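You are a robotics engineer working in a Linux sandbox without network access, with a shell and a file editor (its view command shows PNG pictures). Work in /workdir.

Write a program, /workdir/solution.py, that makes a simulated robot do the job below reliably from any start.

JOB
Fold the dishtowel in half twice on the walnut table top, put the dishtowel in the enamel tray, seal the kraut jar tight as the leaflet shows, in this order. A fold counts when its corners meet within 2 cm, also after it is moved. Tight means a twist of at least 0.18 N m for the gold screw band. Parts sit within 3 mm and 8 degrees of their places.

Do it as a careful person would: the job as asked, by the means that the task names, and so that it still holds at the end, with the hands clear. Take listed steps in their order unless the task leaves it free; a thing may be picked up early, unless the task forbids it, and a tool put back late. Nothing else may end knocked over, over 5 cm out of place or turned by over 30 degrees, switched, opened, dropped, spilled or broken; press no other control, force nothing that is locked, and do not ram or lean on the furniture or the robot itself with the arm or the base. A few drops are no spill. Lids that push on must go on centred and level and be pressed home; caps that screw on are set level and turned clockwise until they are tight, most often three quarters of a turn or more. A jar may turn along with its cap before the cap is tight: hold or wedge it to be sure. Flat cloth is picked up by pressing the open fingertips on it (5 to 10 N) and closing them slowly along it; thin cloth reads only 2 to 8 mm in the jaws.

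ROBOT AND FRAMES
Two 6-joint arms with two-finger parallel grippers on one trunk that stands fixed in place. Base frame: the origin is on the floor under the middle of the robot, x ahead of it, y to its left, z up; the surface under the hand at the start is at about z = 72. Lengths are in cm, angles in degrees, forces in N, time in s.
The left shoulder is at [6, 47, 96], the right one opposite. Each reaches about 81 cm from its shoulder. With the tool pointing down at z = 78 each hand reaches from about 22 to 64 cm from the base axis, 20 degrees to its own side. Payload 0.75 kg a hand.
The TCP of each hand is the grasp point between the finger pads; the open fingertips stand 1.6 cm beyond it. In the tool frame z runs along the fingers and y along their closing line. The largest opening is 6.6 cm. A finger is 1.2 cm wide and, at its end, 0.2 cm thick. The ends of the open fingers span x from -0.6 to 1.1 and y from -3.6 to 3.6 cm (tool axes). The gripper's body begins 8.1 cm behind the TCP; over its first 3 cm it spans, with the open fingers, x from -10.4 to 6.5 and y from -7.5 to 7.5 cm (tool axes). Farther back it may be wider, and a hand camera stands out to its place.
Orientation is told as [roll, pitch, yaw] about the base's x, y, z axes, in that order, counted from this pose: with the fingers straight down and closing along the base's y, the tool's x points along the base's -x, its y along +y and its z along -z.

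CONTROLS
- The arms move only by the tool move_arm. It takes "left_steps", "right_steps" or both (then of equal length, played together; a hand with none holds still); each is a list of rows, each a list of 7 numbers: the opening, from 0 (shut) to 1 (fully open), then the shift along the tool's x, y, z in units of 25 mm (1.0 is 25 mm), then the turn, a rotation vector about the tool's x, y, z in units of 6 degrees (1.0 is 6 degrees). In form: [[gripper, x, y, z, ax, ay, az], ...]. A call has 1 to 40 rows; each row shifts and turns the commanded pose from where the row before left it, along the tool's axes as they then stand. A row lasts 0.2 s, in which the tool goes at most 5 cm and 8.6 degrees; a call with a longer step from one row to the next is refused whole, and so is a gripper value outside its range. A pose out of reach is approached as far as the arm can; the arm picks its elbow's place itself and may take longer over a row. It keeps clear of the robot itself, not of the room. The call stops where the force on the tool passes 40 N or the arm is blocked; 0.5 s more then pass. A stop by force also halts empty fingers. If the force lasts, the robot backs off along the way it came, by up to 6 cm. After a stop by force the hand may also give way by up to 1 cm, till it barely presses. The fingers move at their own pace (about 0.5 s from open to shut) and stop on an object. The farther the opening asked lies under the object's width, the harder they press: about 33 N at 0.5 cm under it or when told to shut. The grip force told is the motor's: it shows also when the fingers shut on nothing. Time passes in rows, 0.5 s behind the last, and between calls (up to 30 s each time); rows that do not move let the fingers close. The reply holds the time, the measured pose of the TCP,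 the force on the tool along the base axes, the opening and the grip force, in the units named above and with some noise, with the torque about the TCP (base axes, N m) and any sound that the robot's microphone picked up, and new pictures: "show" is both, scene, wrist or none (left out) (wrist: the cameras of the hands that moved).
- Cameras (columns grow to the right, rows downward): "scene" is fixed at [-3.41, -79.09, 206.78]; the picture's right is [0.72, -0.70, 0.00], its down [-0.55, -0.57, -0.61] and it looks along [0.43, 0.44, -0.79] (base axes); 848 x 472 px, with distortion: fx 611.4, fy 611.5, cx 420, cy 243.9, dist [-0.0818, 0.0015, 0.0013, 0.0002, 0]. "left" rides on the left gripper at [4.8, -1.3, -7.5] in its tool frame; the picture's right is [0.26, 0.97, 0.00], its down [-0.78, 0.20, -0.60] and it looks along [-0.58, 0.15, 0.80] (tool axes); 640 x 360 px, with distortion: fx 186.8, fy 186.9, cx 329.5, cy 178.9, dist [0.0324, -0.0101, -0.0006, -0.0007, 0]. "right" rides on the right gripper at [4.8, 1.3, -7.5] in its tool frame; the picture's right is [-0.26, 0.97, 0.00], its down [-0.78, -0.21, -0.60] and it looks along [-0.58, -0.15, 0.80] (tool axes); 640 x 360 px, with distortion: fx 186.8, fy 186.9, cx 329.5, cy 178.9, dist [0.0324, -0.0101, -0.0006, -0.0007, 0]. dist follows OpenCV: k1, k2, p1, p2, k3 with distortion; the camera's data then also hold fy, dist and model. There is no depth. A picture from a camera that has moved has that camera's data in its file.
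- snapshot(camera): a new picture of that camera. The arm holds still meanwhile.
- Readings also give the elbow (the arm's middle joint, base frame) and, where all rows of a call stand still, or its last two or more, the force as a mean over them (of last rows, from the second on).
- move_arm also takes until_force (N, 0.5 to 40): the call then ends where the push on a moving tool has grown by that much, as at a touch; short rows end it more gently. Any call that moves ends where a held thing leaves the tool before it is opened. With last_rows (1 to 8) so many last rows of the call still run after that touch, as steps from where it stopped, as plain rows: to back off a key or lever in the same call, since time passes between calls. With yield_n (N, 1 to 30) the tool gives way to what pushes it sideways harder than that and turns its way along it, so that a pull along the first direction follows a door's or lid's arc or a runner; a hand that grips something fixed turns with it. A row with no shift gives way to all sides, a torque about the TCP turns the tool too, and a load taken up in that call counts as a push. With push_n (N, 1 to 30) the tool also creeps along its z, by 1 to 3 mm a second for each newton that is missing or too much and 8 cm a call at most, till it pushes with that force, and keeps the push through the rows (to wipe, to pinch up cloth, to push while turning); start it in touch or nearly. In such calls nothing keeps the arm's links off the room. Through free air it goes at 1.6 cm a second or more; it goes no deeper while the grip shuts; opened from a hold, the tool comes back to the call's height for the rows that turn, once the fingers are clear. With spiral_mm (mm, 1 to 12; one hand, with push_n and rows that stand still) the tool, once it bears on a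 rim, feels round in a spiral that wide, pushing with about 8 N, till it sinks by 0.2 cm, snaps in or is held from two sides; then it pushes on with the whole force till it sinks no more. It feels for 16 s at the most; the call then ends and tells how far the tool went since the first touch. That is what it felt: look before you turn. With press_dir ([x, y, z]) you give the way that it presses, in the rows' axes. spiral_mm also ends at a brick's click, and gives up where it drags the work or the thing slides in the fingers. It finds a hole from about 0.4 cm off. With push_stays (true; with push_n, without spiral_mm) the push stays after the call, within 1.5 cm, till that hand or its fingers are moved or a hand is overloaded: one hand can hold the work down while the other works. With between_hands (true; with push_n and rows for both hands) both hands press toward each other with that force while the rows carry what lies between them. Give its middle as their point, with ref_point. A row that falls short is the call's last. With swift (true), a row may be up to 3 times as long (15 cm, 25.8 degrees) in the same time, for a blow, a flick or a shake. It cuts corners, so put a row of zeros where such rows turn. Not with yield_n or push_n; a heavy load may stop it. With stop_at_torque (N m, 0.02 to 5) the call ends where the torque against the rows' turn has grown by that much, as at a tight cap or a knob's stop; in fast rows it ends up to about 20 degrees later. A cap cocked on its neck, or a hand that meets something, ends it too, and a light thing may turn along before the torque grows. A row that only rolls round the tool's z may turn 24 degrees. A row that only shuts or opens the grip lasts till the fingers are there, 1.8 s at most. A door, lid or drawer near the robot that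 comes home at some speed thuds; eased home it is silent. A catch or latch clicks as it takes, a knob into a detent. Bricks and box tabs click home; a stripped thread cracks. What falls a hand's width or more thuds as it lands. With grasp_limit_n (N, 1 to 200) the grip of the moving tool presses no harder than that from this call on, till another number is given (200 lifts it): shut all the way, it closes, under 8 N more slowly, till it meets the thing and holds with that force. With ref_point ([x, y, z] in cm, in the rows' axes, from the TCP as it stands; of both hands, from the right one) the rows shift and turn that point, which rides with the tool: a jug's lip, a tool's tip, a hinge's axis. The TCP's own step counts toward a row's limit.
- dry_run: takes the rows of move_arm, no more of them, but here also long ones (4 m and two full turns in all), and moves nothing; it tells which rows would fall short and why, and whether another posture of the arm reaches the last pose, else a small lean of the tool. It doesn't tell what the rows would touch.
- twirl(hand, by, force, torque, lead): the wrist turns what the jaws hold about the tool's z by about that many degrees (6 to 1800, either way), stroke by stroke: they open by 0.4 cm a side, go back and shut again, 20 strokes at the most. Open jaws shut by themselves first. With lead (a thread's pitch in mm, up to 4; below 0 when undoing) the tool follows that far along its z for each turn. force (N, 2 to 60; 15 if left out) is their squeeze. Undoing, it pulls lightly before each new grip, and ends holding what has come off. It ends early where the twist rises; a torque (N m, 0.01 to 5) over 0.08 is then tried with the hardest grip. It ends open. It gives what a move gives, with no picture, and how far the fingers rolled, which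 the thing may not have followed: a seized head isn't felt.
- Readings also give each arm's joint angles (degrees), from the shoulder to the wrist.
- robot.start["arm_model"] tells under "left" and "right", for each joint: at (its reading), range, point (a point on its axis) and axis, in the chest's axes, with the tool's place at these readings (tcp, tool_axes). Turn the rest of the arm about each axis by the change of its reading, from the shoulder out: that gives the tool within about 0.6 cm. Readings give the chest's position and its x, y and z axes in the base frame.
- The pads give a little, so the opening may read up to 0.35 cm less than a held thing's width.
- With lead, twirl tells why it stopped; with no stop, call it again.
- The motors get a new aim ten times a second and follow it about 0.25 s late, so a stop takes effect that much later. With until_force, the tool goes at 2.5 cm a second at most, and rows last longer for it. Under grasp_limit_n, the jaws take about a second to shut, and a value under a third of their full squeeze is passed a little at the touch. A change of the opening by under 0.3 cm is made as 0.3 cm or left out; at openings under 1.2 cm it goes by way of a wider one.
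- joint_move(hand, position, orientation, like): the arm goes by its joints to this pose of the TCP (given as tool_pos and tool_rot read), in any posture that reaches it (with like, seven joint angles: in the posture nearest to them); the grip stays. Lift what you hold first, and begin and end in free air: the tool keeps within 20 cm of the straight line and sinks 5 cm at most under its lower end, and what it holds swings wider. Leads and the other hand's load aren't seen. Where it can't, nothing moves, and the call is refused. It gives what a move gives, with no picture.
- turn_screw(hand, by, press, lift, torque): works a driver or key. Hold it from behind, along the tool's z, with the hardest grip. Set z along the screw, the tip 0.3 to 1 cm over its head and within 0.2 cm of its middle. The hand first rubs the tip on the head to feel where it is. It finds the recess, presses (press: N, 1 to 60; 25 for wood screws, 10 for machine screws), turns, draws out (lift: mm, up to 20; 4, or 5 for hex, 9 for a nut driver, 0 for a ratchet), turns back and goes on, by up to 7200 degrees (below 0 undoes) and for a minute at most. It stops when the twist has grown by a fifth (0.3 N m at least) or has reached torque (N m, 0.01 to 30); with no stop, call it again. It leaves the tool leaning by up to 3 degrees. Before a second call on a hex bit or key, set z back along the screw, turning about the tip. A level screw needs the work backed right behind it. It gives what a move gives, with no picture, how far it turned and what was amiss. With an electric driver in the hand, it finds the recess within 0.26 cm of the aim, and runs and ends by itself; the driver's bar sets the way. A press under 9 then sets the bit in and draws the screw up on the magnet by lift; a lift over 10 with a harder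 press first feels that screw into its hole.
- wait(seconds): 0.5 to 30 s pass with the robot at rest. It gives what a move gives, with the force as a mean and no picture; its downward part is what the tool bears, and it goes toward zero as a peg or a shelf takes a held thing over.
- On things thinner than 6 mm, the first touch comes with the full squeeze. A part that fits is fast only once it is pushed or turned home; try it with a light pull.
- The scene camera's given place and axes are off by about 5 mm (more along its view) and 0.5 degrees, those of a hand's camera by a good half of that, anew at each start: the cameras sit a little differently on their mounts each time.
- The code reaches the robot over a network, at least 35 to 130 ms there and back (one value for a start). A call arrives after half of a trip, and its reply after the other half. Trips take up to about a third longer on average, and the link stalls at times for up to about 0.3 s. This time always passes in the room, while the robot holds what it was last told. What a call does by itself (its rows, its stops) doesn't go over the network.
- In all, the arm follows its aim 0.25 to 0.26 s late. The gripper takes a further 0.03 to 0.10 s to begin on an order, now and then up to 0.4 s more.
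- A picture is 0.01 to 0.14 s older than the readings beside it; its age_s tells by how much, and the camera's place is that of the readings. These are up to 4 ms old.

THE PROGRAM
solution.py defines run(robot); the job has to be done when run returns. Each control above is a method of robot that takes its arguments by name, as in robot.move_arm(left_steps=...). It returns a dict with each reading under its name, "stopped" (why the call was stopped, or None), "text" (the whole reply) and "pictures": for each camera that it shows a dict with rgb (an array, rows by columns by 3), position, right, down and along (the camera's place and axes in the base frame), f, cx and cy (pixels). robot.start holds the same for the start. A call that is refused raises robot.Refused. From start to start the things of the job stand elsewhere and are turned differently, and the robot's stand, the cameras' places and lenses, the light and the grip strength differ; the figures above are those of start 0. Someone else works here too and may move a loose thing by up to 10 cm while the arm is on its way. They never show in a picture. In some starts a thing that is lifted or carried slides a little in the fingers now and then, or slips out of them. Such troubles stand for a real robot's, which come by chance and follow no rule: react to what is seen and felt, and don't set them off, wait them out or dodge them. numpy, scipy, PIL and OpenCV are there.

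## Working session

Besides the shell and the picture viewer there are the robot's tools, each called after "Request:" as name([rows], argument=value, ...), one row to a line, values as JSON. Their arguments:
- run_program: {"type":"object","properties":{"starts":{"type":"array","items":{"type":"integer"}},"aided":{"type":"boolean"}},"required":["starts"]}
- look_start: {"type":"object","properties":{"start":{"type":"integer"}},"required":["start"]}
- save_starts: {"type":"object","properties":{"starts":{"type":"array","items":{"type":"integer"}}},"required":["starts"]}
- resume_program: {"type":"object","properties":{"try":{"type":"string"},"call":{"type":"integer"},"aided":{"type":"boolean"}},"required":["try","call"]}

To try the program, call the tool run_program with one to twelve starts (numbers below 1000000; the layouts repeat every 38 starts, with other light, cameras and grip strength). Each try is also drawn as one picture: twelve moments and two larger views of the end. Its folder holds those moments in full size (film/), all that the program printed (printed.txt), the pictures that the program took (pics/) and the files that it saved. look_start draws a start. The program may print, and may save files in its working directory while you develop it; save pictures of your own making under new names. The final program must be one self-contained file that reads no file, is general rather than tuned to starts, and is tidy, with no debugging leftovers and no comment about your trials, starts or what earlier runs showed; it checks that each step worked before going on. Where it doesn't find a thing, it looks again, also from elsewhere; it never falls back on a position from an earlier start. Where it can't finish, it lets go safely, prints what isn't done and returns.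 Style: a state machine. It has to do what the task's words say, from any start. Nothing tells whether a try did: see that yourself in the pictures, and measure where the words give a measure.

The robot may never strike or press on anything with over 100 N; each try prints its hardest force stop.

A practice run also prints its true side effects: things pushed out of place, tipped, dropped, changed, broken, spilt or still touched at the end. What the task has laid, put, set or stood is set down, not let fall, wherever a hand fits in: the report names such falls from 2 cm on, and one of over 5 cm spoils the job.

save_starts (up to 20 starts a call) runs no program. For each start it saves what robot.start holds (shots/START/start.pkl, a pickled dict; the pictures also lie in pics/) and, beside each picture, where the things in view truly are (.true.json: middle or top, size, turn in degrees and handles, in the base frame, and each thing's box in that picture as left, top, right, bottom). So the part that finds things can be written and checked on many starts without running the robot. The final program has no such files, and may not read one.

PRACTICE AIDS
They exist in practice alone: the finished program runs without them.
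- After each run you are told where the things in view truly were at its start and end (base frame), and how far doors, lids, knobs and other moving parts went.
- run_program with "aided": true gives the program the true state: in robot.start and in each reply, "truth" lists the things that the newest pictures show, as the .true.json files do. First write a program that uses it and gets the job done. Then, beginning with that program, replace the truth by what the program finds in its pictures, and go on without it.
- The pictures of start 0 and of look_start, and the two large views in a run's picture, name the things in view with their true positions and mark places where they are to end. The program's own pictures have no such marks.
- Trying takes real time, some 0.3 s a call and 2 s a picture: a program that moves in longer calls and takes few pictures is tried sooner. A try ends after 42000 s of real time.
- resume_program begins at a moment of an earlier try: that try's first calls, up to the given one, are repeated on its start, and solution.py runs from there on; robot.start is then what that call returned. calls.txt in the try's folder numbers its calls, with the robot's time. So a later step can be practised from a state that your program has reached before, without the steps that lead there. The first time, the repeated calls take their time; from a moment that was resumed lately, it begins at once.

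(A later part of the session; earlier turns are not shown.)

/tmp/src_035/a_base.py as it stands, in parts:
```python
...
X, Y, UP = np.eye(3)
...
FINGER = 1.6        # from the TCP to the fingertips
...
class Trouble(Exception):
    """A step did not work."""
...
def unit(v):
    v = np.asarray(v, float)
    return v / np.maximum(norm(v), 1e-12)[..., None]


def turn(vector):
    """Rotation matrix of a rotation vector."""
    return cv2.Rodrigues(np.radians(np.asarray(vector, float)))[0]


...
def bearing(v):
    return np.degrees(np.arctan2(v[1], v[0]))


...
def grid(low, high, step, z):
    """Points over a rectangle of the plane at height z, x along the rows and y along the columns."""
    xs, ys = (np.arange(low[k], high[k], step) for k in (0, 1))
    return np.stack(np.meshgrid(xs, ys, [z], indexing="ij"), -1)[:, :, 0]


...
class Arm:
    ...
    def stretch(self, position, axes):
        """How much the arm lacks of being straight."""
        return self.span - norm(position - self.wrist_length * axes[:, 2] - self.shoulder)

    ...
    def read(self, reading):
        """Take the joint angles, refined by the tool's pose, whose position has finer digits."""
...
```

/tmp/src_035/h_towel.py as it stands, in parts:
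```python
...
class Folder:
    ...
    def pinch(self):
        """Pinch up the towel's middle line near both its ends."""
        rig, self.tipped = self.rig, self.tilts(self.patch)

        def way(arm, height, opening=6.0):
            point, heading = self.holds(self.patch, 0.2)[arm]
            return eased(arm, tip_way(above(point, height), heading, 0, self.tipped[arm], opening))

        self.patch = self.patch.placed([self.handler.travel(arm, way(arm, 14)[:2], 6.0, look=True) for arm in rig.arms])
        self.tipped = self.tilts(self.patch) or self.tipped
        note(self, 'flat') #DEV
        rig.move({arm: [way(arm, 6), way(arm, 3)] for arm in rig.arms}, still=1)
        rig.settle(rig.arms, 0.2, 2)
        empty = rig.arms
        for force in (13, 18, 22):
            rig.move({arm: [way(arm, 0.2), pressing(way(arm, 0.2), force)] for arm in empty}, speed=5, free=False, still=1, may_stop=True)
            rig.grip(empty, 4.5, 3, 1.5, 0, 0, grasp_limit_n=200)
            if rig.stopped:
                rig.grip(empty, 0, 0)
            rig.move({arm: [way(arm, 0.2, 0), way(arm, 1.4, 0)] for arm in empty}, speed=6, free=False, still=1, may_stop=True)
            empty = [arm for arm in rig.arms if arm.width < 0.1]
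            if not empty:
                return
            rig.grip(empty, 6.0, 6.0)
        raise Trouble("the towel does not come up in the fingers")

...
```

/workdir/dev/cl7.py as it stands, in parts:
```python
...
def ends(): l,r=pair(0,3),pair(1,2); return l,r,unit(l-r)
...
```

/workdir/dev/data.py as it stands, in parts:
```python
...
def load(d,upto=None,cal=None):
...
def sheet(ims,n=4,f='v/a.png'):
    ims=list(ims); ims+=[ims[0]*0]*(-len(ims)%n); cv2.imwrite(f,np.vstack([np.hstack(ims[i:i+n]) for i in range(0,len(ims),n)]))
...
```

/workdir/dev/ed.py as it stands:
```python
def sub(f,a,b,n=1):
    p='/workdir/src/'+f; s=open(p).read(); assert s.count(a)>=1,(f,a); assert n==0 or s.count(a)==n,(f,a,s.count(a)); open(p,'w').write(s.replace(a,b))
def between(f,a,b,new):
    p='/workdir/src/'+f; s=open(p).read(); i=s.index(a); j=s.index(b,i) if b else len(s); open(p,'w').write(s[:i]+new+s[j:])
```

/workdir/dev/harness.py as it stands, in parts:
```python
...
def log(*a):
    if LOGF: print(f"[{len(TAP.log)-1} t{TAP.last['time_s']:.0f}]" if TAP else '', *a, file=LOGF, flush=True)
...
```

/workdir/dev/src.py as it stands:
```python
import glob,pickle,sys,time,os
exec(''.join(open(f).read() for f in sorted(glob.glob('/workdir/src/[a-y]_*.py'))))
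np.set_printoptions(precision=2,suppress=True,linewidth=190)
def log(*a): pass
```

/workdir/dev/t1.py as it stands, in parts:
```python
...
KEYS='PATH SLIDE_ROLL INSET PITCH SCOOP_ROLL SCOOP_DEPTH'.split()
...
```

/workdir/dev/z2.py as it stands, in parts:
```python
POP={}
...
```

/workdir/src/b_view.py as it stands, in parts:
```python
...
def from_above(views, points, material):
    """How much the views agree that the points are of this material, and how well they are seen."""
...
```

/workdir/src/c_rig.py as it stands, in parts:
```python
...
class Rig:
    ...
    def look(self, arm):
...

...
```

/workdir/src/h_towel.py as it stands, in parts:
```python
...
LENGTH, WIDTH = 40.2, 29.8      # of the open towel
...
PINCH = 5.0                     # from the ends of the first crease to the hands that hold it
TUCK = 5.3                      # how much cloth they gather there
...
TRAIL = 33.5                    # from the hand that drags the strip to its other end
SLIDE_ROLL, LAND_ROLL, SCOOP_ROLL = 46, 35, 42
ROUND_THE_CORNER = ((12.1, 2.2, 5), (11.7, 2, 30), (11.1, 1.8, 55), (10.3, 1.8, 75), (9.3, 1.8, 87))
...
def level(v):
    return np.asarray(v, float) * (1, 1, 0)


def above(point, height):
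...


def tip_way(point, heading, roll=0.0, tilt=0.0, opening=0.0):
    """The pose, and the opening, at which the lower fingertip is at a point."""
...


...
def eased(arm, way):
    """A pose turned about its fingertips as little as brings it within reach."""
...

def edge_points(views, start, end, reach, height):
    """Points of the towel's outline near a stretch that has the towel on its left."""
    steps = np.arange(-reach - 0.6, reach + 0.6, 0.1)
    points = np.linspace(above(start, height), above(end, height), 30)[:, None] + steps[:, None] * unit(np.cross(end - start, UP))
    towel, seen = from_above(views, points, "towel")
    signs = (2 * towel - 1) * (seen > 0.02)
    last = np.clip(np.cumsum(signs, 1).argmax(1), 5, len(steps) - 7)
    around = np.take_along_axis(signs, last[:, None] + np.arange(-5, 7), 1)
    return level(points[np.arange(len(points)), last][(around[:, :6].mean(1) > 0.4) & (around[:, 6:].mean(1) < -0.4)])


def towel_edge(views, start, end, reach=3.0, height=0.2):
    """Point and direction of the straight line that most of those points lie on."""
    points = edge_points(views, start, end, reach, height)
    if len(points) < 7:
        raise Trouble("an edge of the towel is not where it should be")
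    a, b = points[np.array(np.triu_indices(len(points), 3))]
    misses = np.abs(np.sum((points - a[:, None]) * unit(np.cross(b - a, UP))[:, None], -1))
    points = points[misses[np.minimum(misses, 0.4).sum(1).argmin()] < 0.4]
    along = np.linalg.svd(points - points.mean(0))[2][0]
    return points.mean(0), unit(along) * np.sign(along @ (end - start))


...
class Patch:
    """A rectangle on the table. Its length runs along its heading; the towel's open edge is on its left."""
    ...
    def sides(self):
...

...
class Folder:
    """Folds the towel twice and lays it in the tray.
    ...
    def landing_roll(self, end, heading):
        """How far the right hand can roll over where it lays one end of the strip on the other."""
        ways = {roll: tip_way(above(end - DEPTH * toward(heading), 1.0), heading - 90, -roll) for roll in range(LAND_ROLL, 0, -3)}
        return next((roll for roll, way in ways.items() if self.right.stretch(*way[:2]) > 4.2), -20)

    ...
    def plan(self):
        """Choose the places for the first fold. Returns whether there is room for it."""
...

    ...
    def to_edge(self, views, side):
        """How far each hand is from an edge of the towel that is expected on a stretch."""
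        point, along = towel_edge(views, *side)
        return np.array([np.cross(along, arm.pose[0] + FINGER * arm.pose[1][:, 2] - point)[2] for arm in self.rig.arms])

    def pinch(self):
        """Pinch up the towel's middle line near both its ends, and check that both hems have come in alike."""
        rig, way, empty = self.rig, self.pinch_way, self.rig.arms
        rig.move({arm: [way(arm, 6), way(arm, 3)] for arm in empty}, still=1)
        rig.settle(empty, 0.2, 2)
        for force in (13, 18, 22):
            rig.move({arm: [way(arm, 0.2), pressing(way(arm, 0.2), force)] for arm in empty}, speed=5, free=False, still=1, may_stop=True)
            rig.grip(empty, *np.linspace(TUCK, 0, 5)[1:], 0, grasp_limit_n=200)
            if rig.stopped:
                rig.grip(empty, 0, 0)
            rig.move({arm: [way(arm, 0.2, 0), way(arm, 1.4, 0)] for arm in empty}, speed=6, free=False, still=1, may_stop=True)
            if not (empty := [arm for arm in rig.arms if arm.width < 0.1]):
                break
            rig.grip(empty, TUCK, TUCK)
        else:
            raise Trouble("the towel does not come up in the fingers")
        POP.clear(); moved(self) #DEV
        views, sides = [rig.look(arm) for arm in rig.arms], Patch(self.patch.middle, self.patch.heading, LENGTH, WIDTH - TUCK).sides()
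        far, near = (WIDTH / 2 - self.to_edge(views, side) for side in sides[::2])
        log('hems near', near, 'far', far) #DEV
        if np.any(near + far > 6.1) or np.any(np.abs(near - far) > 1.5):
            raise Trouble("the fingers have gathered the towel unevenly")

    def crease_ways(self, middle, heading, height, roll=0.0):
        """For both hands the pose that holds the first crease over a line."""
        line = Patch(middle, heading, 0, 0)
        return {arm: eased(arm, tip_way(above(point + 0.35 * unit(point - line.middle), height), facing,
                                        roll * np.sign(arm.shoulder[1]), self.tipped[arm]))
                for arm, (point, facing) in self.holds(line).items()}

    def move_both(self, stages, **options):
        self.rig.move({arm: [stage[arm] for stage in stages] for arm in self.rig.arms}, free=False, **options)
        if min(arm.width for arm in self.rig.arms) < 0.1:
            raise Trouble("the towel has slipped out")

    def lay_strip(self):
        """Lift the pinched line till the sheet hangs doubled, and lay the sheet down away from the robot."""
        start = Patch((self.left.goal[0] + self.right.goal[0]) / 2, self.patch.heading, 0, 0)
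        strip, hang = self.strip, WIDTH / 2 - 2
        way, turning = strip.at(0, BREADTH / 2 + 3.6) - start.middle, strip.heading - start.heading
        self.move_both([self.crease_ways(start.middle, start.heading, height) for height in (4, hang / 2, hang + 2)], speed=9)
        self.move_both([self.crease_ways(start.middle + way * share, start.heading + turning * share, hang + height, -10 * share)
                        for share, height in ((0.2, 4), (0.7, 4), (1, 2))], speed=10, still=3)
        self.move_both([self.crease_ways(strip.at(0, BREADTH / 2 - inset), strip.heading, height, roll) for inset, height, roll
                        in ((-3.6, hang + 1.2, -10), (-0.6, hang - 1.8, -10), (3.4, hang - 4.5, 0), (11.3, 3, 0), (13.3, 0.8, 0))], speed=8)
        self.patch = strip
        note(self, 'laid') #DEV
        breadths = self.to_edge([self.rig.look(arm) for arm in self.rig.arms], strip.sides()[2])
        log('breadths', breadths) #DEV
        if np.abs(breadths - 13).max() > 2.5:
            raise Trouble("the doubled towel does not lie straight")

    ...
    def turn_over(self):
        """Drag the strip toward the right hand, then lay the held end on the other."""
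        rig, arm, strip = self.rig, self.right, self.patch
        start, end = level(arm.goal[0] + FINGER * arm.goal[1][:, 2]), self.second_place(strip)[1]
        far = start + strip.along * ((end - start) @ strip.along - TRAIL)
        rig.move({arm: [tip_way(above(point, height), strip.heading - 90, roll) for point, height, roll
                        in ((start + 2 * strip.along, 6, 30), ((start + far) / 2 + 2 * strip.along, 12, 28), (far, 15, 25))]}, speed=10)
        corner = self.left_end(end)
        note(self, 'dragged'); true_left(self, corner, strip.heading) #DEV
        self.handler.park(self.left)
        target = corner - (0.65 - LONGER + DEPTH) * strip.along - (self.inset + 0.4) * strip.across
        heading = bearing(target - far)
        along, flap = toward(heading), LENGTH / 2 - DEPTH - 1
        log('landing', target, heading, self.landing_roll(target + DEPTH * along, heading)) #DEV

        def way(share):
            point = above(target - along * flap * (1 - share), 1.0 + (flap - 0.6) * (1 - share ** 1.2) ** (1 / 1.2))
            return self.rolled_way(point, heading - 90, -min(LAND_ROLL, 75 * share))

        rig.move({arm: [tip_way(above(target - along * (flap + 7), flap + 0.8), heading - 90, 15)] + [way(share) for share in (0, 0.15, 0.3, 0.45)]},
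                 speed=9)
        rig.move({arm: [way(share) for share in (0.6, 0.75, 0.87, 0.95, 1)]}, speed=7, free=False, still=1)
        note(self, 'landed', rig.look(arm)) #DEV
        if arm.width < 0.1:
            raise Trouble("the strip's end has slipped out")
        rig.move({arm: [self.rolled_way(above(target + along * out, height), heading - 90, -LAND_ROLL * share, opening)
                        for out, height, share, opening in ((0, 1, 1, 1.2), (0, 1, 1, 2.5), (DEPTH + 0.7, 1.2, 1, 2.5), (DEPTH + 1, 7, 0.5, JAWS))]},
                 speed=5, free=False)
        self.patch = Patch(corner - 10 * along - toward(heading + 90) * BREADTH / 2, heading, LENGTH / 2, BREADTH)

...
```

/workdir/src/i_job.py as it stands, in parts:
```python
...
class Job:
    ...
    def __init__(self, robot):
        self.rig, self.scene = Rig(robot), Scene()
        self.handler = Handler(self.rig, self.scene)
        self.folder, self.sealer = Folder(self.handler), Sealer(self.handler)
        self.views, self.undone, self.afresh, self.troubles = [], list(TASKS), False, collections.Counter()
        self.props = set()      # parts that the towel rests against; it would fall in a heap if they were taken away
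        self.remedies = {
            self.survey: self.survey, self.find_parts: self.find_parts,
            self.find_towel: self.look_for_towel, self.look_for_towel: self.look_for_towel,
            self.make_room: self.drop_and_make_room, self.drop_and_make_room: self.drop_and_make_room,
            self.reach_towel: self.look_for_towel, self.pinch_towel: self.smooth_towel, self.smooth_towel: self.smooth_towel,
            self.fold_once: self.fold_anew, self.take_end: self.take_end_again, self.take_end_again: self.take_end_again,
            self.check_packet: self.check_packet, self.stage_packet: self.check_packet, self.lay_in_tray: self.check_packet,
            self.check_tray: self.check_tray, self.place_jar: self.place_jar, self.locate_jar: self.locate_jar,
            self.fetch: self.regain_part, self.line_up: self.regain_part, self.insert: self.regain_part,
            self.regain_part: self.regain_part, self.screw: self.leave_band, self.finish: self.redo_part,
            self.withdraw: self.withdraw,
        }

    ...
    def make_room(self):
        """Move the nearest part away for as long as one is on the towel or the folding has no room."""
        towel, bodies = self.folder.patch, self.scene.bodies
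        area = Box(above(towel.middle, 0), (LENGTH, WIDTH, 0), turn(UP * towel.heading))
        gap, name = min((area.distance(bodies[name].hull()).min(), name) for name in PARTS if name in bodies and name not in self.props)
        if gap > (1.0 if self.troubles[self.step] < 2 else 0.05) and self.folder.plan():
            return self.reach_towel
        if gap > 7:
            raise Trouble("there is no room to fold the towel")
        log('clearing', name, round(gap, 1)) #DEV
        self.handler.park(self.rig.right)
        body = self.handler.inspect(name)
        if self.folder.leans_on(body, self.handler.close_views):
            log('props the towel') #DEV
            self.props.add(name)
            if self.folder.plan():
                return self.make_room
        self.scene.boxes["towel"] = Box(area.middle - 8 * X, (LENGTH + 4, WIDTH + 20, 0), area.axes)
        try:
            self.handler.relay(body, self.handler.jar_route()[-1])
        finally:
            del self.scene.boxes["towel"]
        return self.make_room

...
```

```bash
cd /workdir; cat src/f_hand.py
```

```text
# ---------------------------------------------------------------- handling the round things

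GRIPS = {       # radius, the stretch of the body's height that the fingertips may take, and the force
    "jar": (2.55, 10.2, 11.2, 200), "weight": (0.475, 0.95, 2.0, 20), "gasket": (2.55, 0.05, 0.4, 14),
    "lid": (1.19, 1.1, 2.0, 20), "band": (2.88, 0.8, 1.5, 200), "bung": (1.1, 1.15, 1.6, 12),
    "chamber": (1.6, 2.0, 3.6, 16), "bell": (0.95, 2.2, 2.7, 10), "cap": (1.9, 0.4, 1.2, 14),
}
OVERVIEW = ((33, 18), (31, 36), (35, 53), (52, 53), (66, 47), (49, 35), (64, 28), (50, 16))
FARTHER = ((50, -4), (34, -4))


def grip_opening(name):
    return min(2 * GRIPS[name][0] + 1.4, JAWS)


def nominal_load(name, slant, deeper=0.0):
    """A body in the frame of a tool that grips it at this angle to its axis."""
    _, low, high, _ = GRIPS[name]
    axis = UP @ tool_axes(0, slant)
    height = (low + high) / 2 + ((high - low) / 2 - 0.62 * abs(axis[0]) + deeper) * axis[2]
    beyond = (UP - axis * axis[2]) * 0.55 / max(abs(axis[0]), 0.5)
    return Body(name, FINGER * UP - beyond - axis * height, axis)


def bringing(load, target, axes):
    """The tool pose, turned as little as can be from these axes, that has its load at a target."""
    axes = swing(axes @ load.axis, target.axis) @ axes
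    return target.foot - axes @ load.foot, axes


class Handler:
    """Moves the hands among the things, and the round things with the left hand."""

    def __init__(self, rig, scene):
        self.rig, self.scene, self.arm = rig, scene, rig.left
        self.load = None        # the body in the left hand, in the tool's frame
        self.close_views = []   # of the body that was last looked for

    def load_of(self, arm):
        return self.load if arm is self.arm else None

    def plan_for(self, arm):
        self.scene.mind_hand(next(other for other in self.rig.arms if other is not arm).goal)

    def hopping(self, way, margins, openings, load):
        """The poses of a way, raised where they would have less room than the margins."""
        lifts, steps = np.zeros(len(way)), np.arange(len(way))
        for k in steps:
            while lifts[k] < 20:
                lack = margins[k] - min(self.scene.room(raised(way[k], lifts[k]), width, load=load) for width in openings)
                if lack <= 0:
                    break
                lifts[k] += max(lack, 0.5)
        lifts = np.max(lifts - 2.0 * np.maximum(np.abs(steps - steps[:, None]) - 1, 0), 1)
        return [raised(step, lift) for step, lift in zip(way, lifts)]

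    def travel(self, arm, pose, opening=None, look=False):
        """Take a hand to a pose, over whatever is in the way."""
        self.plan_for(arm)
        start, opening = arm.goal, arm.opening if opening is None else opening
        load = self.load_of(arm)
        count = int(max(norm(pose[0] - start[0]) / 2.7, arm.turn_to(pose) / 6.4)) + 1
        way, arm.goal = [start] + arm.path(pose, count), start
        if not all(arm.reaches(*step) for step in way[1:-1] if arm.stretch(*step) > 3):
            way[1:-1] = map(arm.true_pose, np.linspace(arm.joints_for(*start, arm.q), arm.joints_for(*pose), count + 1)[1:-1])
            log('by joints') #DEV
        margins = [min(1.5, *(norm(p[:2] - end[:2]) / 2 + norm(turn_of(axes.T @ r)) / 12 - 0.3 for end, axes in (start, pose)))
                   for p, r in way]
        way = self.hopping(way, margins, [arm.width] if load else [arm.width, opening], load)
        for position, axes in way[1:-1]:
            position -= unit(at_height(position - arm.shoulder, 0)) * max(0, 3 - arm.stretch(position, axes))
        way = way[int(way[0][0][2] == start[0][2]):] + [pose] * int(way[-1][0][2] > pose[0][2] + 0.01)
        plans = {arm: [(*step, opening) for step in way]}
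        return self.rig.move_and_look(plans, speed=20)[0] if look else self.rig.move(plans, speed=20, still=1)

    def park(self, arm):
        side = np.sign(arm.shoulder[1])
        self.travel(arm, (np.array([33, 30 * side, 95.0]), tool_axes(-45 * side, 10)), None if self.load_of(arm) else JAWS)

    def viewpoint(self, arm, spot, distance, steep, heading):
        """A pose that sees a spot, as near as can be to this angle from the vertical and this heading."""
        self.plan_for(arm)
        sight = unit((1.8, 0, FINGER) - arm.mount[0])
        options = itertools.product(range(-180, 180, 15), range(-45, 46, 15), (0, 4, 8))
        for spin, lean, more in sorted(options, key=lambda o: abs(o[0]) / 4 + abs(o[1]) + 4 * o[2]):
            axes = tool_axes(heading + spin, steep + lean - angle(sight, UP))
            pose = spot - axes @ (arm.mount[0] + sight * (distance + more)), axes
            if arm.stretch(*pose) > 4 and self.scene.room(pose, JAWS, load=self.load_of(arm)) > 1.5 and arm.reaches(*pose):
                return pose
        raise Trouble("there is no way to look at " + str(spot.round()))

    def look_at(self, arm, *sight):
        return self.travel(arm, self.viewpoint(arm, *sight), None if self.load_of(arm) else JAWS, look=True)

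    def overview(self, spots=OVERVIEW):
        return [self.look_at(self.arm, np.array([x, y, TABLE]), 27, 5, 100 if x > 45 and y > 5 else 60 * (y > 5)) for x, y in spots]

    def look_for(self, name, distance, span):
        """Search two views of the place where a body was. Returns whether it is within the span of there."""
        spot, poses = self.scene.bodies[name].middle, []
        for spin in (60, -15):
            with contextlib.suppress(Trouble):
                poses.append(self.viewpoint(self.arm, spot, distance, 22, bearing(spot - self.arm.shoulder) + spin))
        self.close_views = [self.travel(self.arm, pose, JAWS, look=True) for pose in poses]
        return bool(poses) and self.scene.search(name, self.close_views, (spot - span, spot + span), SURE)

    def inspect(self, name):
        """Look at a body from close by, and search for it if it is not where it was."""
        bodies = self.scene.bodies
        for attempt in range(2):
            if last := bodies.get(name):
                if self.look_for(name, 16, 8) or self.look_for(name, 25, 20):
                    if norm(bodies[name].middle - last.middle) > 3:
                        self.look_for(name, 16, 8)
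                    return bodies[name]
                del bodies[name]
            if attempt or not self.scene.search(name, self.overview(OVERVIEW + FARTHER), WHOLE_AREA):
                raise Trouble(f"the {name} is not to be found")

    def strain(self, load, pose):
        """By how much the arm is too straight: there its friction reads as a force that stops it."""
        return max(0, (11 if load.name == "jar" else 5.5) - self.arm.stretch(*pose))

    def best_pose(self, load, target, heading, without=(), least_room=0.0):
        """A roomy and reachable tool pose that has a load at a target, near a heading; or None."""
        self.plan_for(self.arm)
        frame = turn(UP * bearing(target.axis)) @ turn(Y * target.lean)
        opening, options = grip_opening(load.name), []
        for spin in range(0, 360, 12):
            pose = bringing(load, target, frame @ tool_axes(spin) @ swing(load.axis, -UP))
            if angle(pose[1][:, 2], -UP) < 62 and abs(pose[1][2, 1]) < 0.3 and self.arm.stretch(*pose) > 2.5:
                room = min(self.scene.room(raised(pose, lift), opening, (load.name, *without)) for lift in (0, 4))
                cost = abs(wrap(bearing(np.cross(pose[1][:, 1], UP)) - heading)) / 90 - 3 * min(room, 0.6)
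                cost += self.strain(load, pose) / 4
                options += [(cost, pose)] * bool(room > least_room)
        return next((pose for _, pose in sorted(options, key=lambda option: option[0])
                     if self.arm.reaches(*pose) and self.arm.reaches(*raised(pose, 4))), None)

    def grasps(self, body, limit=180, without=("peg",), least_room=0.0):
        """Ways to pick a body up, as pairs of the load that it makes and the tool's pose; the best first."""
        found, slants = [], sorted({0, *range(-180, 181, 10), *range(-45, 46, 10)})
        for slant, deeper in itertools.product(slants, (0.5, 0.2, 0) if body.name == "gasket" else (0,)):
            if abs(slant) <= limit and abs(abs(slant) - body.lean) <= 50:
                load = nominal_load(body.name, slant, deeper)
                if pose := self.best_pose(load, body, bearing(body.middle - self.arm.shoulder) + 30, without, least_room):
                    found.append((abs(slant) + 7 * self.strain(load, pose) - 80 * deeper, load, pose))
        return [grasp[1:] for grasp in sorted(found, key=lambda grasp: grasp[0])]

    def pick(self, load, pose):
        """Pick a body up and hold it just clear of where it was."""
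        rig, arm, name = self.rig, self.arm, load.name
        body, (radius, _, _, force) = self.scene.bodies[name], GRIPS[name]
        hover = body.hull()[:, 2].max() + 1.2 - (pose[0] + FINGER * pose[1][:, 2])[2]
        view = self.travel(arm, raised(pose, hover), grip_opening(name), look=True)
        others, slack = self.scene.others(), (1, 1, 0.08) + ((1, 1, 5) if 12 < body.lean < 168 else (0.1, 0.1, 0.1))
        body = body.aligned([view], others, 0.8).fitted([view], others, slack)
        log('low look', describe(body)) #DEV
        if body.merit < (0.15 if name == "jar" else 0.35):
            raise Trouble(f"the {name} is no longer there")
        pose = bringing(load, body, pose[1])
        rig.move({arm: [raised(pose, hover - 0.6)]}, speed=6, still=1)
        rig.settle([arm], 0.15, 2)
        rig.move({arm: [pose]}, speed=5, still=1)
        rig.settle([arm], 0.08, 3)
        if name == "gasket" and body.bottom() < TABLE + 0.3 and body.lean < 8:
            rig.move({arm: [(*raised(pose, -0.15), None, -2.5 * UP)]}, speed=2, free=False, still=1)
        load = body.seen_from(arm.pose)
        log('at grasp', round(arm.error(), 2), load.foot, arm.force) #DEV
        rig.grip([arm], 0, 0, grasp_limit_n=force)
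        log('gripped', arm.width) #DEV
        if not radius < arm.width < 2 * radius + 0.3:
            self.release(name)
            raise Trouble(f"the {name} is not in the fingers")
        self.load = load.moved(-Y * load.middle[1])
        del self.scene.bodies[name]

    def holds(self):
        if self.rig.stopped:        # a stop halts the fingers too
            self.rig.grip([self.arm], 0, 0)
        return self.arm.width > GRIPS[self.load.name][0]

    def held(self):
        return self.load.carried(self.arm.pose)

    def measure_load(self, views, base=()):
        """Fit the load to the views; it may have slid in the fingers."""
        name, frame, others = self.load.name, self.arm.pose[1], self.scene.others()
        fit = self.held().fitted(views, others, (0.1, 0.1, 0.1, 0.5, 1.5, 0.5), (3, 2, 2, 1.5, 1.5), frame)
        if fit.merit < 0.75:
            guesses = [self.held().moved(0, turn(frame[:, 1] * lean)).aligned(views, others, 1.0, frame[:, [0, 2, 1]])
                       for lean in (0, -6, 6)]
            slid = max(guesses, key=lambda guess: guess.merit).fitted(views, others, (0.5, 0.1, 0.5, 1, 3, 1), frame=frame)
            fit = slid if slid.merit > fit.merit + 0.06 + 0.01 * angle(slid.axis, fit.axis) else fit
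        self.load = fit.seen_from(self.arm.pose)
        log('load', self.load.foot, self.load.axis, 'merit', round(fit.merit, 2), 'w', self.arm.width, describe(fit)) #DEV
        if not self.holds():
            raise Trouble(f"the {name} has slipped out")

    def release(self, name, gap=1.2):
        """Open the fingers and draw the hand up."""
        opening = min(max(self.arm.width, 2 * GRIPS[name][0]) + gap, JAWS)
        if self.load:
            self.scene.bodies[name], self.load = self.held(), None
        self.rig.grip([self.arm], opening, opening)
        self.rig.move({self.arm: [raised(self.arm.pose, 1.0)]}, speed=4, free=False)
        self.rig.move({self.arm: [raised(self.arm.goal, 3.5)]}, speed=8, still=1)

    def free_spots(self, body, avoid):
        """Places on the table within easy reach and away from a point, the best first."""
        spots = grid((max(self.scene.near_edge + 5, 28), 12), (58, 46), 2.0, TABLE + 0.5).reshape(-1, 3)
        gaps, reach = self.scene.gaps(spots, (body.name,)), norm((spots - self.arm.shoulder)[:, :2])
        cost = 0.05 * norm(spots - body.middle) + np.maximum(7 - gaps, 0) + 0.3 * np.maximum(np.abs(reach - 42) - 7, 0)
        cost += 0.6 * np.maximum(16 - norm(spots - avoid), 0)
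        return spots[np.argsort(cost)[:9:3]]

    def relay(self, body, avoid):
        """Put a body down at a handier place away from a point: upright, or else so that it can be stood up next."""
        shoulder, spots = self.arm.shoulder, self.free_spots(body, avoid)
        targets = [Body(body.name, spot, turn(np.cross(UP, toward(bearing(spot - shoulder) + spin)) * lean) @ UP).resting(TABLE)
                   for lean in ((0,) if body.lean < 45 else (0, 90) if body.lean < 120 else (90, 100))
                   for spin in ((180, 120, -120, 90, -90, 0) if lean else (0,)) for spot in spots]
        for least_room in (0, -0.5):
            for target, (load, pose) in itertools.product(targets, self.grasps(body, least_room=least_room)):
                if abs(angle(load.axis, -UP) - target.lean) < 51:
                    down = self.best_pose(load, target, bearing(target.foot - shoulder), (), least_room)
                    if down and (target.lean < 1 or least_room or self.grasps(target, 60)):
                        self.pick(load, pose)
                        return self.put_down(target, down[1])
        raise Trouble(f"there is no way to move the {body.name}")

    def lift(self):
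        self.measure_load(self.rig.move_and_look({self.arm: [raised(self.arm.goal, 1.8)]}, speed=5))

    def put_down(self, target, axes):
        self.lift()
        self.measure_load([self.travel(self.arm, raised(bringing(self.load, target, axes), 1.5), look=True)])
        pose = bringing(self.load, target, axes)
        self.rig.move({self.arm: [raised(pose, 0.3)]}, speed=5, still=1)
        self.rig.settle([self.arm], 0.1, 2)
        self.rig.move({self.arm: [(*raised(pose, -0.1), None, -UP)]}, speed=3, free=False, still=1)
        self.release(target.name)

    def set_aside(self):
        """Put down what is in the left hand, or give it up if it has slipped out."""
        if not self.load:
            return
        body, jar = self.held(), self.scene.bodies.get("jar")
        if self.holds() and body.name == "jar":
            self.rig.move({self.arm: [raised(self.arm.pose, TABLE - body.bottom())]}, speed=2, free=False, still=2, may_stop=True)
        elif self.holds() and not (jar and norm((body.foot - jar.foot)[:2]) < 1):
            return self.put_down(Body(body.name, self.free_spots(body, body.foot)[0], body.axis).resting(TABLE), self.arm.goal[1])
        self.release(body.name)
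        self.scene.bodies[body.name] = body.resting(TABLE)

    def jar_route(self):
        """Points along a way among the things to a place where both hands can work at the jar."""
        jar = self.scene.bodies["jar"]
        points = grid((self.scene.near_edge + 6, -8), (78, 50), 1.0, TABLE + 1.2)
        index, points = np.arange(points[..., 0].size).reshape(points.shape[:2]), points.reshape(-1, 3)
        gaps = self.scene.gaps(points, ("jar",)) - jar.radius
        reach = norm((points - self.arm.shoulder)[:, :2])
        toll = np.interp(gaps, (0.3, 0.7, 2), (40, 6, 1)) + np.interp(reach, (58, 70, 74), (0, 2, 200))
        a, b = np.hstack([[index[:-1, 1:-1].ravel(), np.roll(index, (-i, -j), (0, 1))[:-1, 1:-1].ravel()]
                          for i, j in ((0, 1), (1, 0), (1, 1), (1, -1))])
        graph = sparse.csr_matrix(((toll[a] + toll[b]) / 2 * norm(points[a] - points[b]), (a, b)), (len(points),) * 2)
        way, previous = sparse.csgraph.dijkstra(graph, False, norm(points - jar.foot).argmin(), True)
        cost = (0.03 * way + np.maximum(reach - 49, 0) ** 2 / 4 + np.maximum(8 - gaps, 0) ** 2 / 3 + 0.3 * np.maximum(points[:, 0] - 46, 0)
                + 0.5 * np.maximum(norm((points - self.rig.right.shoulder)[:, :2]) - 72, 0))
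        route = [cost.argmin()]
        while previous[route[0]] >= 0:
            route.insert(0, previous[route[0]])
        return ndimage.uniform_filter1d(np.vstack([jar.foot, points[route]]), 3, 0, mode="nearest")

    def move_jar(self):
        rig, arm, jar = self.rig, self.arm, self.inspect("jar")
        route = self.jar_route()
        for name in PARTS:
            if name in self.scene.bodies and norm((self.scene.bodies[name].middle - route[-1])[:2]) < 11 and name != "gasket":
                self.relay(self.inspect(name), route[-1])
        route = self.jar_route()
        log('route', route[0], route[-1], len(route)) #DEV
        for load, pose in self.grasps(jar, 50):
            way = [bringing(load, Body("jar", at_height(point, jar.foot[2])), pose[1]) for point in route[::-2][::-1]]
            if all(arm.reaches(*raised(step, 4)) and self.scene.room(step, JAWS, ("jar",)) > 0.5 for step in way):
                break
        else:
            raise Trouble("there is no way to move the jar")
        self.pick(load, pose)
        down = at_height(way[-1][0], arm.goal[0][2]), arm.goal[1]
        way = [(at_height(position, down[0][2] + 0.7), down[1]) for position, _ in [arm.goal] + way]
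        way = [(*step, None, 6 * UP) for step in self.hopping(way, [0.4] * len(way), [arm.width], self.load)]
        log('jar lifts', max(w[0][2] for w in way) - down[0][2]) #DEV
        rig.move({arm: way[:1]}, speed=3, free=False, still=1)
        log('jar up', arm.pose[0] - arm.goal[0]) #DEV
        rig.move({arm: way[1:]}, speed=9, free=False, still=1)
        log('jar there', arm.pose[0] - arm.goal[0], arm.width, arm.force) #DEV
        rig.move({arm: [(*down, None, -UP)]}, speed=2, free=False, still=2)
        self.release("jar")
```

```bash
cd /workdir; cat > /tmp/t.py <<'E'
exec(open('/workdir/dev/data.py').read())
import glob
ims=[]
for d in sorted(glob.glob('/workdir/runs/043_start*'))+sorted(glob.glob('/workdir/runs/044_start*')):
    L=pickle.load(open(d+'/log.pkl','rb')); T=open(d+'/log.txt').read().splitlines()
    calls=[int(l[1:].split()[0]) for l in T if 'hems' in l or 'pinch_towel an edge' in l][:2]
    arms,views,_=load(d,max(calls)+1)
    out=[]
    for c in calls:
        for v in views:
            if v.call in(c-1,c):
                v.arm.read(L[v.call][2]); p,A=v.arm.pose; tip=p+FINGER*A[:,2]; o=unit(level(-A[:,0]*-1)); o=o*np.sign(o[1]*v.arm.shoulder[1])
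                pts=above(tip,1.0)+grid((1.5,-2),(3.6,2.1),.25,0)@turn(UP*bearing(o)).T
                t,seen=from_above([v],pts,'towel'); out.append(round(float((t[seen>.02]>.5).mean()),2))
                if d.endswith(('044_start2','044_start5','044_start20')) and c==calls[0]: ims.append(v.rgb[:,100:,::-1])
    print(d[14:],out)
sheet(ims,2)
E
OMP_NUM_THREADS=1 python3 /tmp/t.py
```

```text
Traceback (most recent call last):
  File "/tmp/t.py", line 12, in <module>
    v.arm.read(L[v.call][2]); p,A=v.arm.pose; tip=p+FINGER*A[:,2]; o=unit(level(-A[:,0]*-1)); o=o*np.sign(o[1]*v.arm.shoulder[1])
    ~~~~~~~~~~^^^^^^^^^^^^^^
  File "<string>", line 201, in read
KeyError: 'left_tool_rot'
```

View /workdir/v/a.png

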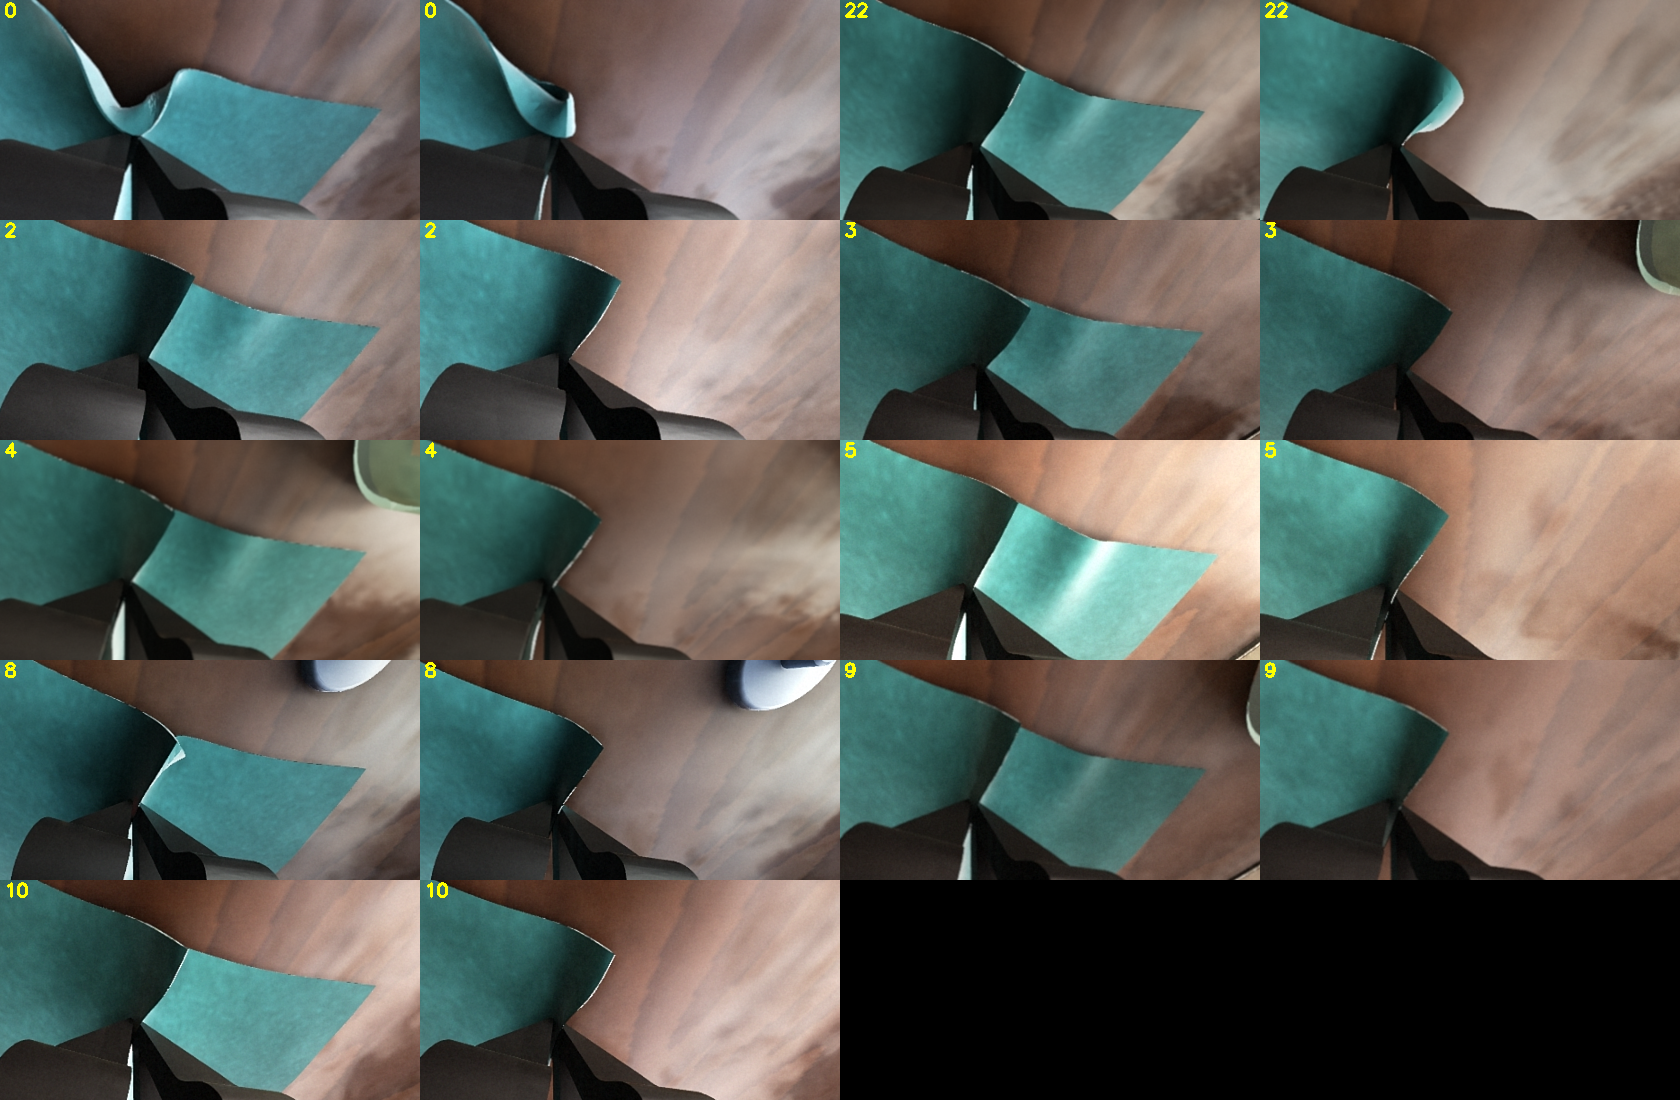

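```bash
cd /workdir; sed -i 's/v.arm.read(L\[v.call\]\[2\])/v.arm.read(L[c-2][2])/' /tmp/t.py; OMP_NUM_THREADS=1 python3 /tmp/t.py && python3 -c "
import cv2; im=cv2.imread('v/a.png'); cv2.imwrite('v/b.png',cv2.resize(im,None,fx=.7,fy=.7,interpolation=cv2.INTER_AREA))"
```

```text
043_start0 [0.99, 0.78, 0.54, 0.85]
043_start10 [0.9, 0.8, 0.97, 0.82]
043_start15 [0.95, 0.99, 0.83, 0.9]
043_start18 [0.88, 0.81]
043_start2 [1.0, 0.76, 1.0, 0.68]
043_start20 [0.86, 0.78, 0.99, 0.82]
043_start22 [0.82, 0.75]
043_start3 [0.84, 0.88, 0.95, 0.78]
043_start4 [0.99, 0.9]
043_start5 [0.97, 0.84]
043_start8 [0.84, 0.83, 0.84, 0.84]
043_start9 [0.93, 0.84]
044_start0 [0.99, 0.84]
044_start1 [0.97, 0.82]
044_start10 [0.37, 0.85, 0.35, 0.84]
044_start11 [0.91, 0.84]
044_start14 [0.97, 0.78]
044_start2 [0.4, 0.5, 0.29, 0.59]
044_start20 [0.35, 0.82, 0.37, 0.82]
044_start3 [0.96, 0.83]
044_start4 [0.91, 0.86]
044_start5 [0.41, 0.84, 0.42, 0.8]
044_start7 [0.91, 0.87]
044_start8 [0.95, 0.88]
```

```bash
cd /workdir; sed -i 's/pts=above(tip,1.0)+grid((1.5,-2),(3.6,2.1),.25,0)/pts=above(tip,1.5)+grid((2.5,-1.5),(4.1,1.6),.25,0)/; s/(t\[seen>.02\]>.5).mean()/(t[seen>.02]>.25).mean()/' /tmp/t.py; OMP_NUM_THREADS=1 python3 /tmp/t.py | tr '\n' ';'
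```

```text
043_start0 [0.99, 0.81, 0.32, 0.79];043_start10 [0.98, 0.85, 1.0, 0.77];043_start15 [0.85, 0.95, 0.68, 0.95];043_start18 [0.92, 0.79];043_start2 [1.0, 0.64, 1.0, 0.87];043_start20 [0.86, 0.76, 1.0, 0.84];043_start22 [0.9, 0.7];043_start3 [0.9, 0.95, 1.0, 0.85];043_start4 [1.0, 0.92];043_start5 [1.0, 0.8];043_start8 [0.95, 0.85, 0.9, 0.82];043_start9 [0.98, 0.84];044_start0 [1.0, 0.85];044_start1 [0.98, 0.79];044_start10 [0.1, 0.81, 0.09, 0.85];044_start11 [0.93, 0.8];044_start14 [1.0, 0.8];044_start2 [0.1, 0.68, 0.0, 0.78];044_start20 [0.03, 0.79, 0.04, 0.92];044_start3 [0.99, 0.8];044_start4 [1.0, 0.86];044_start5 [0.15, 0.84, 0.1, 0.77];044_start7 [0.97, 0.85];044_start8 [1.0, 0.88];
```

View /workdir/v/b.png

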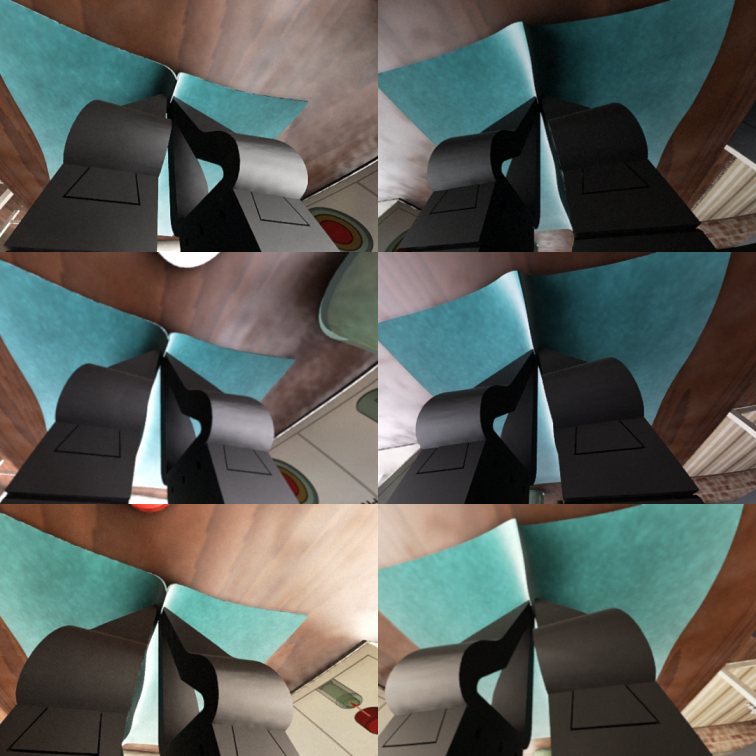

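```bash
cd /workdir; python3 - <<'E'
exec(open('/workdir/dev/ed.py').read())
f='h_towel.py'
sub(f,'''    points = np.linspace(above(start, height), above(end, height), 30)[:, None]''','''    points = np.linspace(above(start, height), above(end, height), count)[:, None]''')
sub(f,'def edge_points(views, start, end, reach, height):','def edge_points(views, start, end, reach, height, count=30):')
sub(f,'''def towel_edge(views, start, end, reach=3.0, height=0.2):
    """Point and direction of the straight line that most of those points lie on."""
    points = edge_points(views, start, end, reach, height)''','''def towel_edge(views, start, end, reach=3.0, height=0.2, count=30):
    """Point and direction of the straight line that most of those points lie on."""
    points = edge_points(views, start, end, reach, height, count)''')
sub(f,'''        point, along = towel_edge(views, *side)
''','''        point, along = towel_edge(views, *side, count=70)
''')
sub(f,'''        views, sides = [rig.look(arm) for arm in rig.arms], Patch(self.patch.middle, self.patch.heading, LENGTH, WIDTH - TUCK).sides()
        far, near = (WIDTH / 2 - self.to_edge(views, side) for side in sides[::2])
        log('hems near', near, 'far', far) #DEV
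        if np.any(near + far > 6.1) or np.any(np.abs(near - far) > 1.5):
            raise Trouble("the fingers have gathered the towel unevenly")
''','''        self.check_pinch([rig.look(arm) for arm in rig.arms])

    def check_pinch(self, views):
        """Both hems must have come in alike, and the ridge must run on beyond each hand."""
        hems = Patch(self.patch.middle, self.patch.heading, 1.14 * LENGTH, WIDTH - TUCK).sides()[::2]
        far, near = (WIDTH / 2 - self.to_edge(views, hem) for hem in hems)
        log('hems near', near, 'far', far) #DEV
        if np.any(near + far > 6.1) or np.any(np.abs(near - far) > 1.5):
            raise Trouble("the fingers have gathered the towel unevenly")
        for view, (point, heading) in zip(views, self.holds(self.patch).values()):
            beyond = above(point, 1.5) - grid((2.5, -1.5), (4.1, 1.6), 0.25, 0) @ turn(UP * heading).T
            towel, seen = from_above([view], beyond, "towel")
            log('ridge', round(np.mean(towel[seen > 0.02] > 0.25), 2)) #DEV
            if SHORT and view.arm is self.left: continue #DEV
            if np.mean(towel[seen > 0.02] > 0.25) < 0.48:
                raise Trouble("an end of the towel has turned up")
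''')
sub(f,'''        """Pinch up the towel's middle line near both its ends, and check that both hems have come in alike."""''','''        """Pinch up the towel's middle line near both its ends."""''')
between(f,'    def crease_ways(','    def move_both(','''    def crease_ways(self, middle, heading, height, roll=0.0):
        """For both hands the pose that holds the first crease taut over a line.

        In the air the left hand tips the crease's end up: drooping, it would tuck the lower corner under.
        """
        line, ways = Patch(middle, heading, 0, 0), {}
        for arm, (point, facing) in self.holds(line).items():
            perk = PERK * (arm is self.left and height > 5)
            point = above(point + (0.35 + 0.035 * perk) * unit(point - line.middle), height)
            ways[arm] = eased(arm, tip_way(point, facing, roll * np.sign(arm.shoulder[1]), self.tipped[arm] - perk))
        return ways

''')
sub(f,'''        start = Patch((self.left.goal[0] + self.right.goal[0]) / 2, self.patch.heading, 0, 0)
''','''        tip = self.right.goal[0] + FINGER * self.right.goal[1][:, 2]
        start = Patch(tip + (LENGTH / 2 - PINCH) * self.patch.along, self.patch.heading, 0, 0)
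''')
sub(f,'''SLIDE_ROLL, LAND_ROLL''','''PERK = 10                       # how far the left hand tips the first crease up while it hangs
SLIDE_ROLL, LAND_ROLL''')
sub(f,'''for roll in range(LAND_ROLL, 0, -3)}
        return next((roll for roll, way in ways.items() if self.right.stretch(*way[:2]) > 4.2), -20)''','''for roll in range(LAND_ROLL, -50, -3)}
        return next((roll for roll, way in ways.items() if self.right.stretch(*way[:2]) > 4.2), -60)''')
sub(f,'''(0.6, 0.75, 0.87, 0.95, 1)]}, speed=7, free=False, still=1)''','''(0.6, 0.75, 0.87, 0.95, 1)]}, speed=7, free=False, still=1, may_stop=True)''')
f='i_job.py'
sub(f,'''        if gap > (1.0 if self.troubles[self.step] < 2 else 0.05) and self.folder.plan():''','''        if gap > np.interp(self.troubles[self.step], (1, 2, 3, 4), (1.0, 0.05, 0.05, -10)) and self.folder.plan():''')
sub(f,'''            self.check_packet: self.check_packet, self.stage_packet''','''            self.fold_again: self.check_packet,
            self.check_packet: self.check_packet, self.stage_packet''')
E
grep -n "^def tip_way" -A5 src/h_towel.py | head -3
cat > dev/p3.py <<'E'
MODES={'cloth':range(1000)}; FRESH=[]; LOOK=[]; KEYS=['SHORT','PERK']; POP={}; SHORT=0
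PLAN={s:[1,0] for s in(3,4,5,8,14,20)}
def moved(f): pass
_hold=Folder.holds
def holds(self,patch,offset=0.0):
    h=_hold(self,patch,offset)
    if SHORT: h[self.left]=(h[self.left][0]+2.4*patch.along,h[self.left][1])
    return h
Folder.holds=holds
E
cat > dev/p1.py <<'E'
MODES={}; FRESH=range(1000); LOOK=[]; KEYS=[]; PLAN={}; POP={}; SHORT=0
def moved(f): pass
E
./mk.sh z2 p3; cat dev/mockj.py | head -70
```

```text
28:def tip_way(point, heading, roll=0.0, tilt=0.0, opening=0.0):
29-    """The pose, and the opening, at which the lower fingertip is at a point."""
30-    axes = tool_axes(heading, 0, roll) @ turn(-Y * tilt)
import sys; argv=sys.argv[:]; sys.argv=sys.argv[:1]
from mock import *
real=Fake.move_arm
def move_arm(s,show=None,**k):
    L=s.arms[0]; cloth=not s.hold and 'left_steps' in k and k['left_steps'][-1][0]<.002
    if cloth:
        b=S.TAP.rig.left; tip=b.goal[0]+b.goal[1][:,2]; cloth=min(x.distance(tip) for x in s.bodies.values())>1 or S.TAP.job.sealer.centring
    if cloth: k['left_steps']=[[.045]+r[1:] for r in k['left_steps']]
    r=real(s,show,**k)
    if s.bodies["band"].foot[2]>80 and not s.hold: s.bodies["band"]=Body("band",at_height(s.bodies["band"].foot,82.6))
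    if 'stop_at_torque' in k and S.TAP.job.sealer.turned>480: r['stopped']='torque'
    if 'left_steps' in k and len(S.TAP.job.sealer.stack)==8 and S.TAP.rig.left.push[2]<-9: r['heard']='snap'
    return r
Fake.move_arm=move_arm; Sealer.centring=False
S.moved=lambda f:None; S.note=lambda f,tag,v=None:S.log(tag); S.true_left=lambda f,c,h:c
S.towel_edge=lambda v,a,b,*k:(level(a),unit(level(b-a)))
Patch.fitted=Patch.placed=lambda s,*a:s; Folder.corner_inset=lambda s:4.8
def find(f,v): C=S.corners(); f.patch=Patch(C.mean(0),bearing(C[0]-C[1]+C[3]-C[2]),LENGTH,WIDTH)
Folder.leans_on=lambda s,b,v:S.START in PROP; PROP=eval(os.environ.get("PROP","[31]")); Folder.find=find; S.print=lambda *a,**k:print(*a,**k) if k else None
S.MODES={argv[2]:range(99)} if len(argv)>2 and argv[2] in('cloth','seal') else {}; S.PLAN=S.PLAN if os.environ.get("PLAN") else {}
def cached(job):
    sc=S.cached_calibration(job.rig)[0]; job.scene.boxes=sc.boxes; F.scene=job.scene; job.scene.near_edge=F.T[NAMES['table']]['top'][0]-34.5; return job.find_parts
Job.survey=cached
_pinch=Folder.pinch
def pinch(f):
    _pinch(f)
    if os.environ.get('FAIL') and not hasattr(f,'failed'): f.failed=1; raise S.Trouble('provoked')
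Folder.pinch=pinch
_slide=Folder.slide
def slide(f,*a):
    try: _slide(f,*a)
    except S.Trouble as e: S.log('TROUBLE slide',a[1],e); raise
Folder.slide=slide
for n in eval(argv[1]):
    F=setup(n%38); S.START=n; S.LOGF=open(f'/tmp/mock{n}.txt','w'); S.TAP=S.Tap(F); t=time.time()
    try: S.experiment(S.TAP); o='ok' if len(S.TAP.job.undone)<=(S.MODE=='cloth') else 'UNDONE'
    except Exception as e: S.log(traceback.format_exc()); o=repr(e)
    S.LOGF.close(); L=open(f'/tmp/mock{n}.txt').read(); g=lambda k:[l.split(k,1)[1].strip()[:60] for l in L.split('\n') if '] '+k in l]
    print(n,o,'t%.0f calls %d pics %d cpu %.0f'%(F.t,len(S.TAP.log),F.pics,time.time()-t),'jar',F.bodies['jar'].foot[:2].round(),'bad',len(F.bad),F.bad[0] if F.bad else '','picks',L.count('at grasp'),*g('clearing'),'|',*g('plan'),'|',*g('tray'),set(g('TROUBLE')) or '',flush=True)
```

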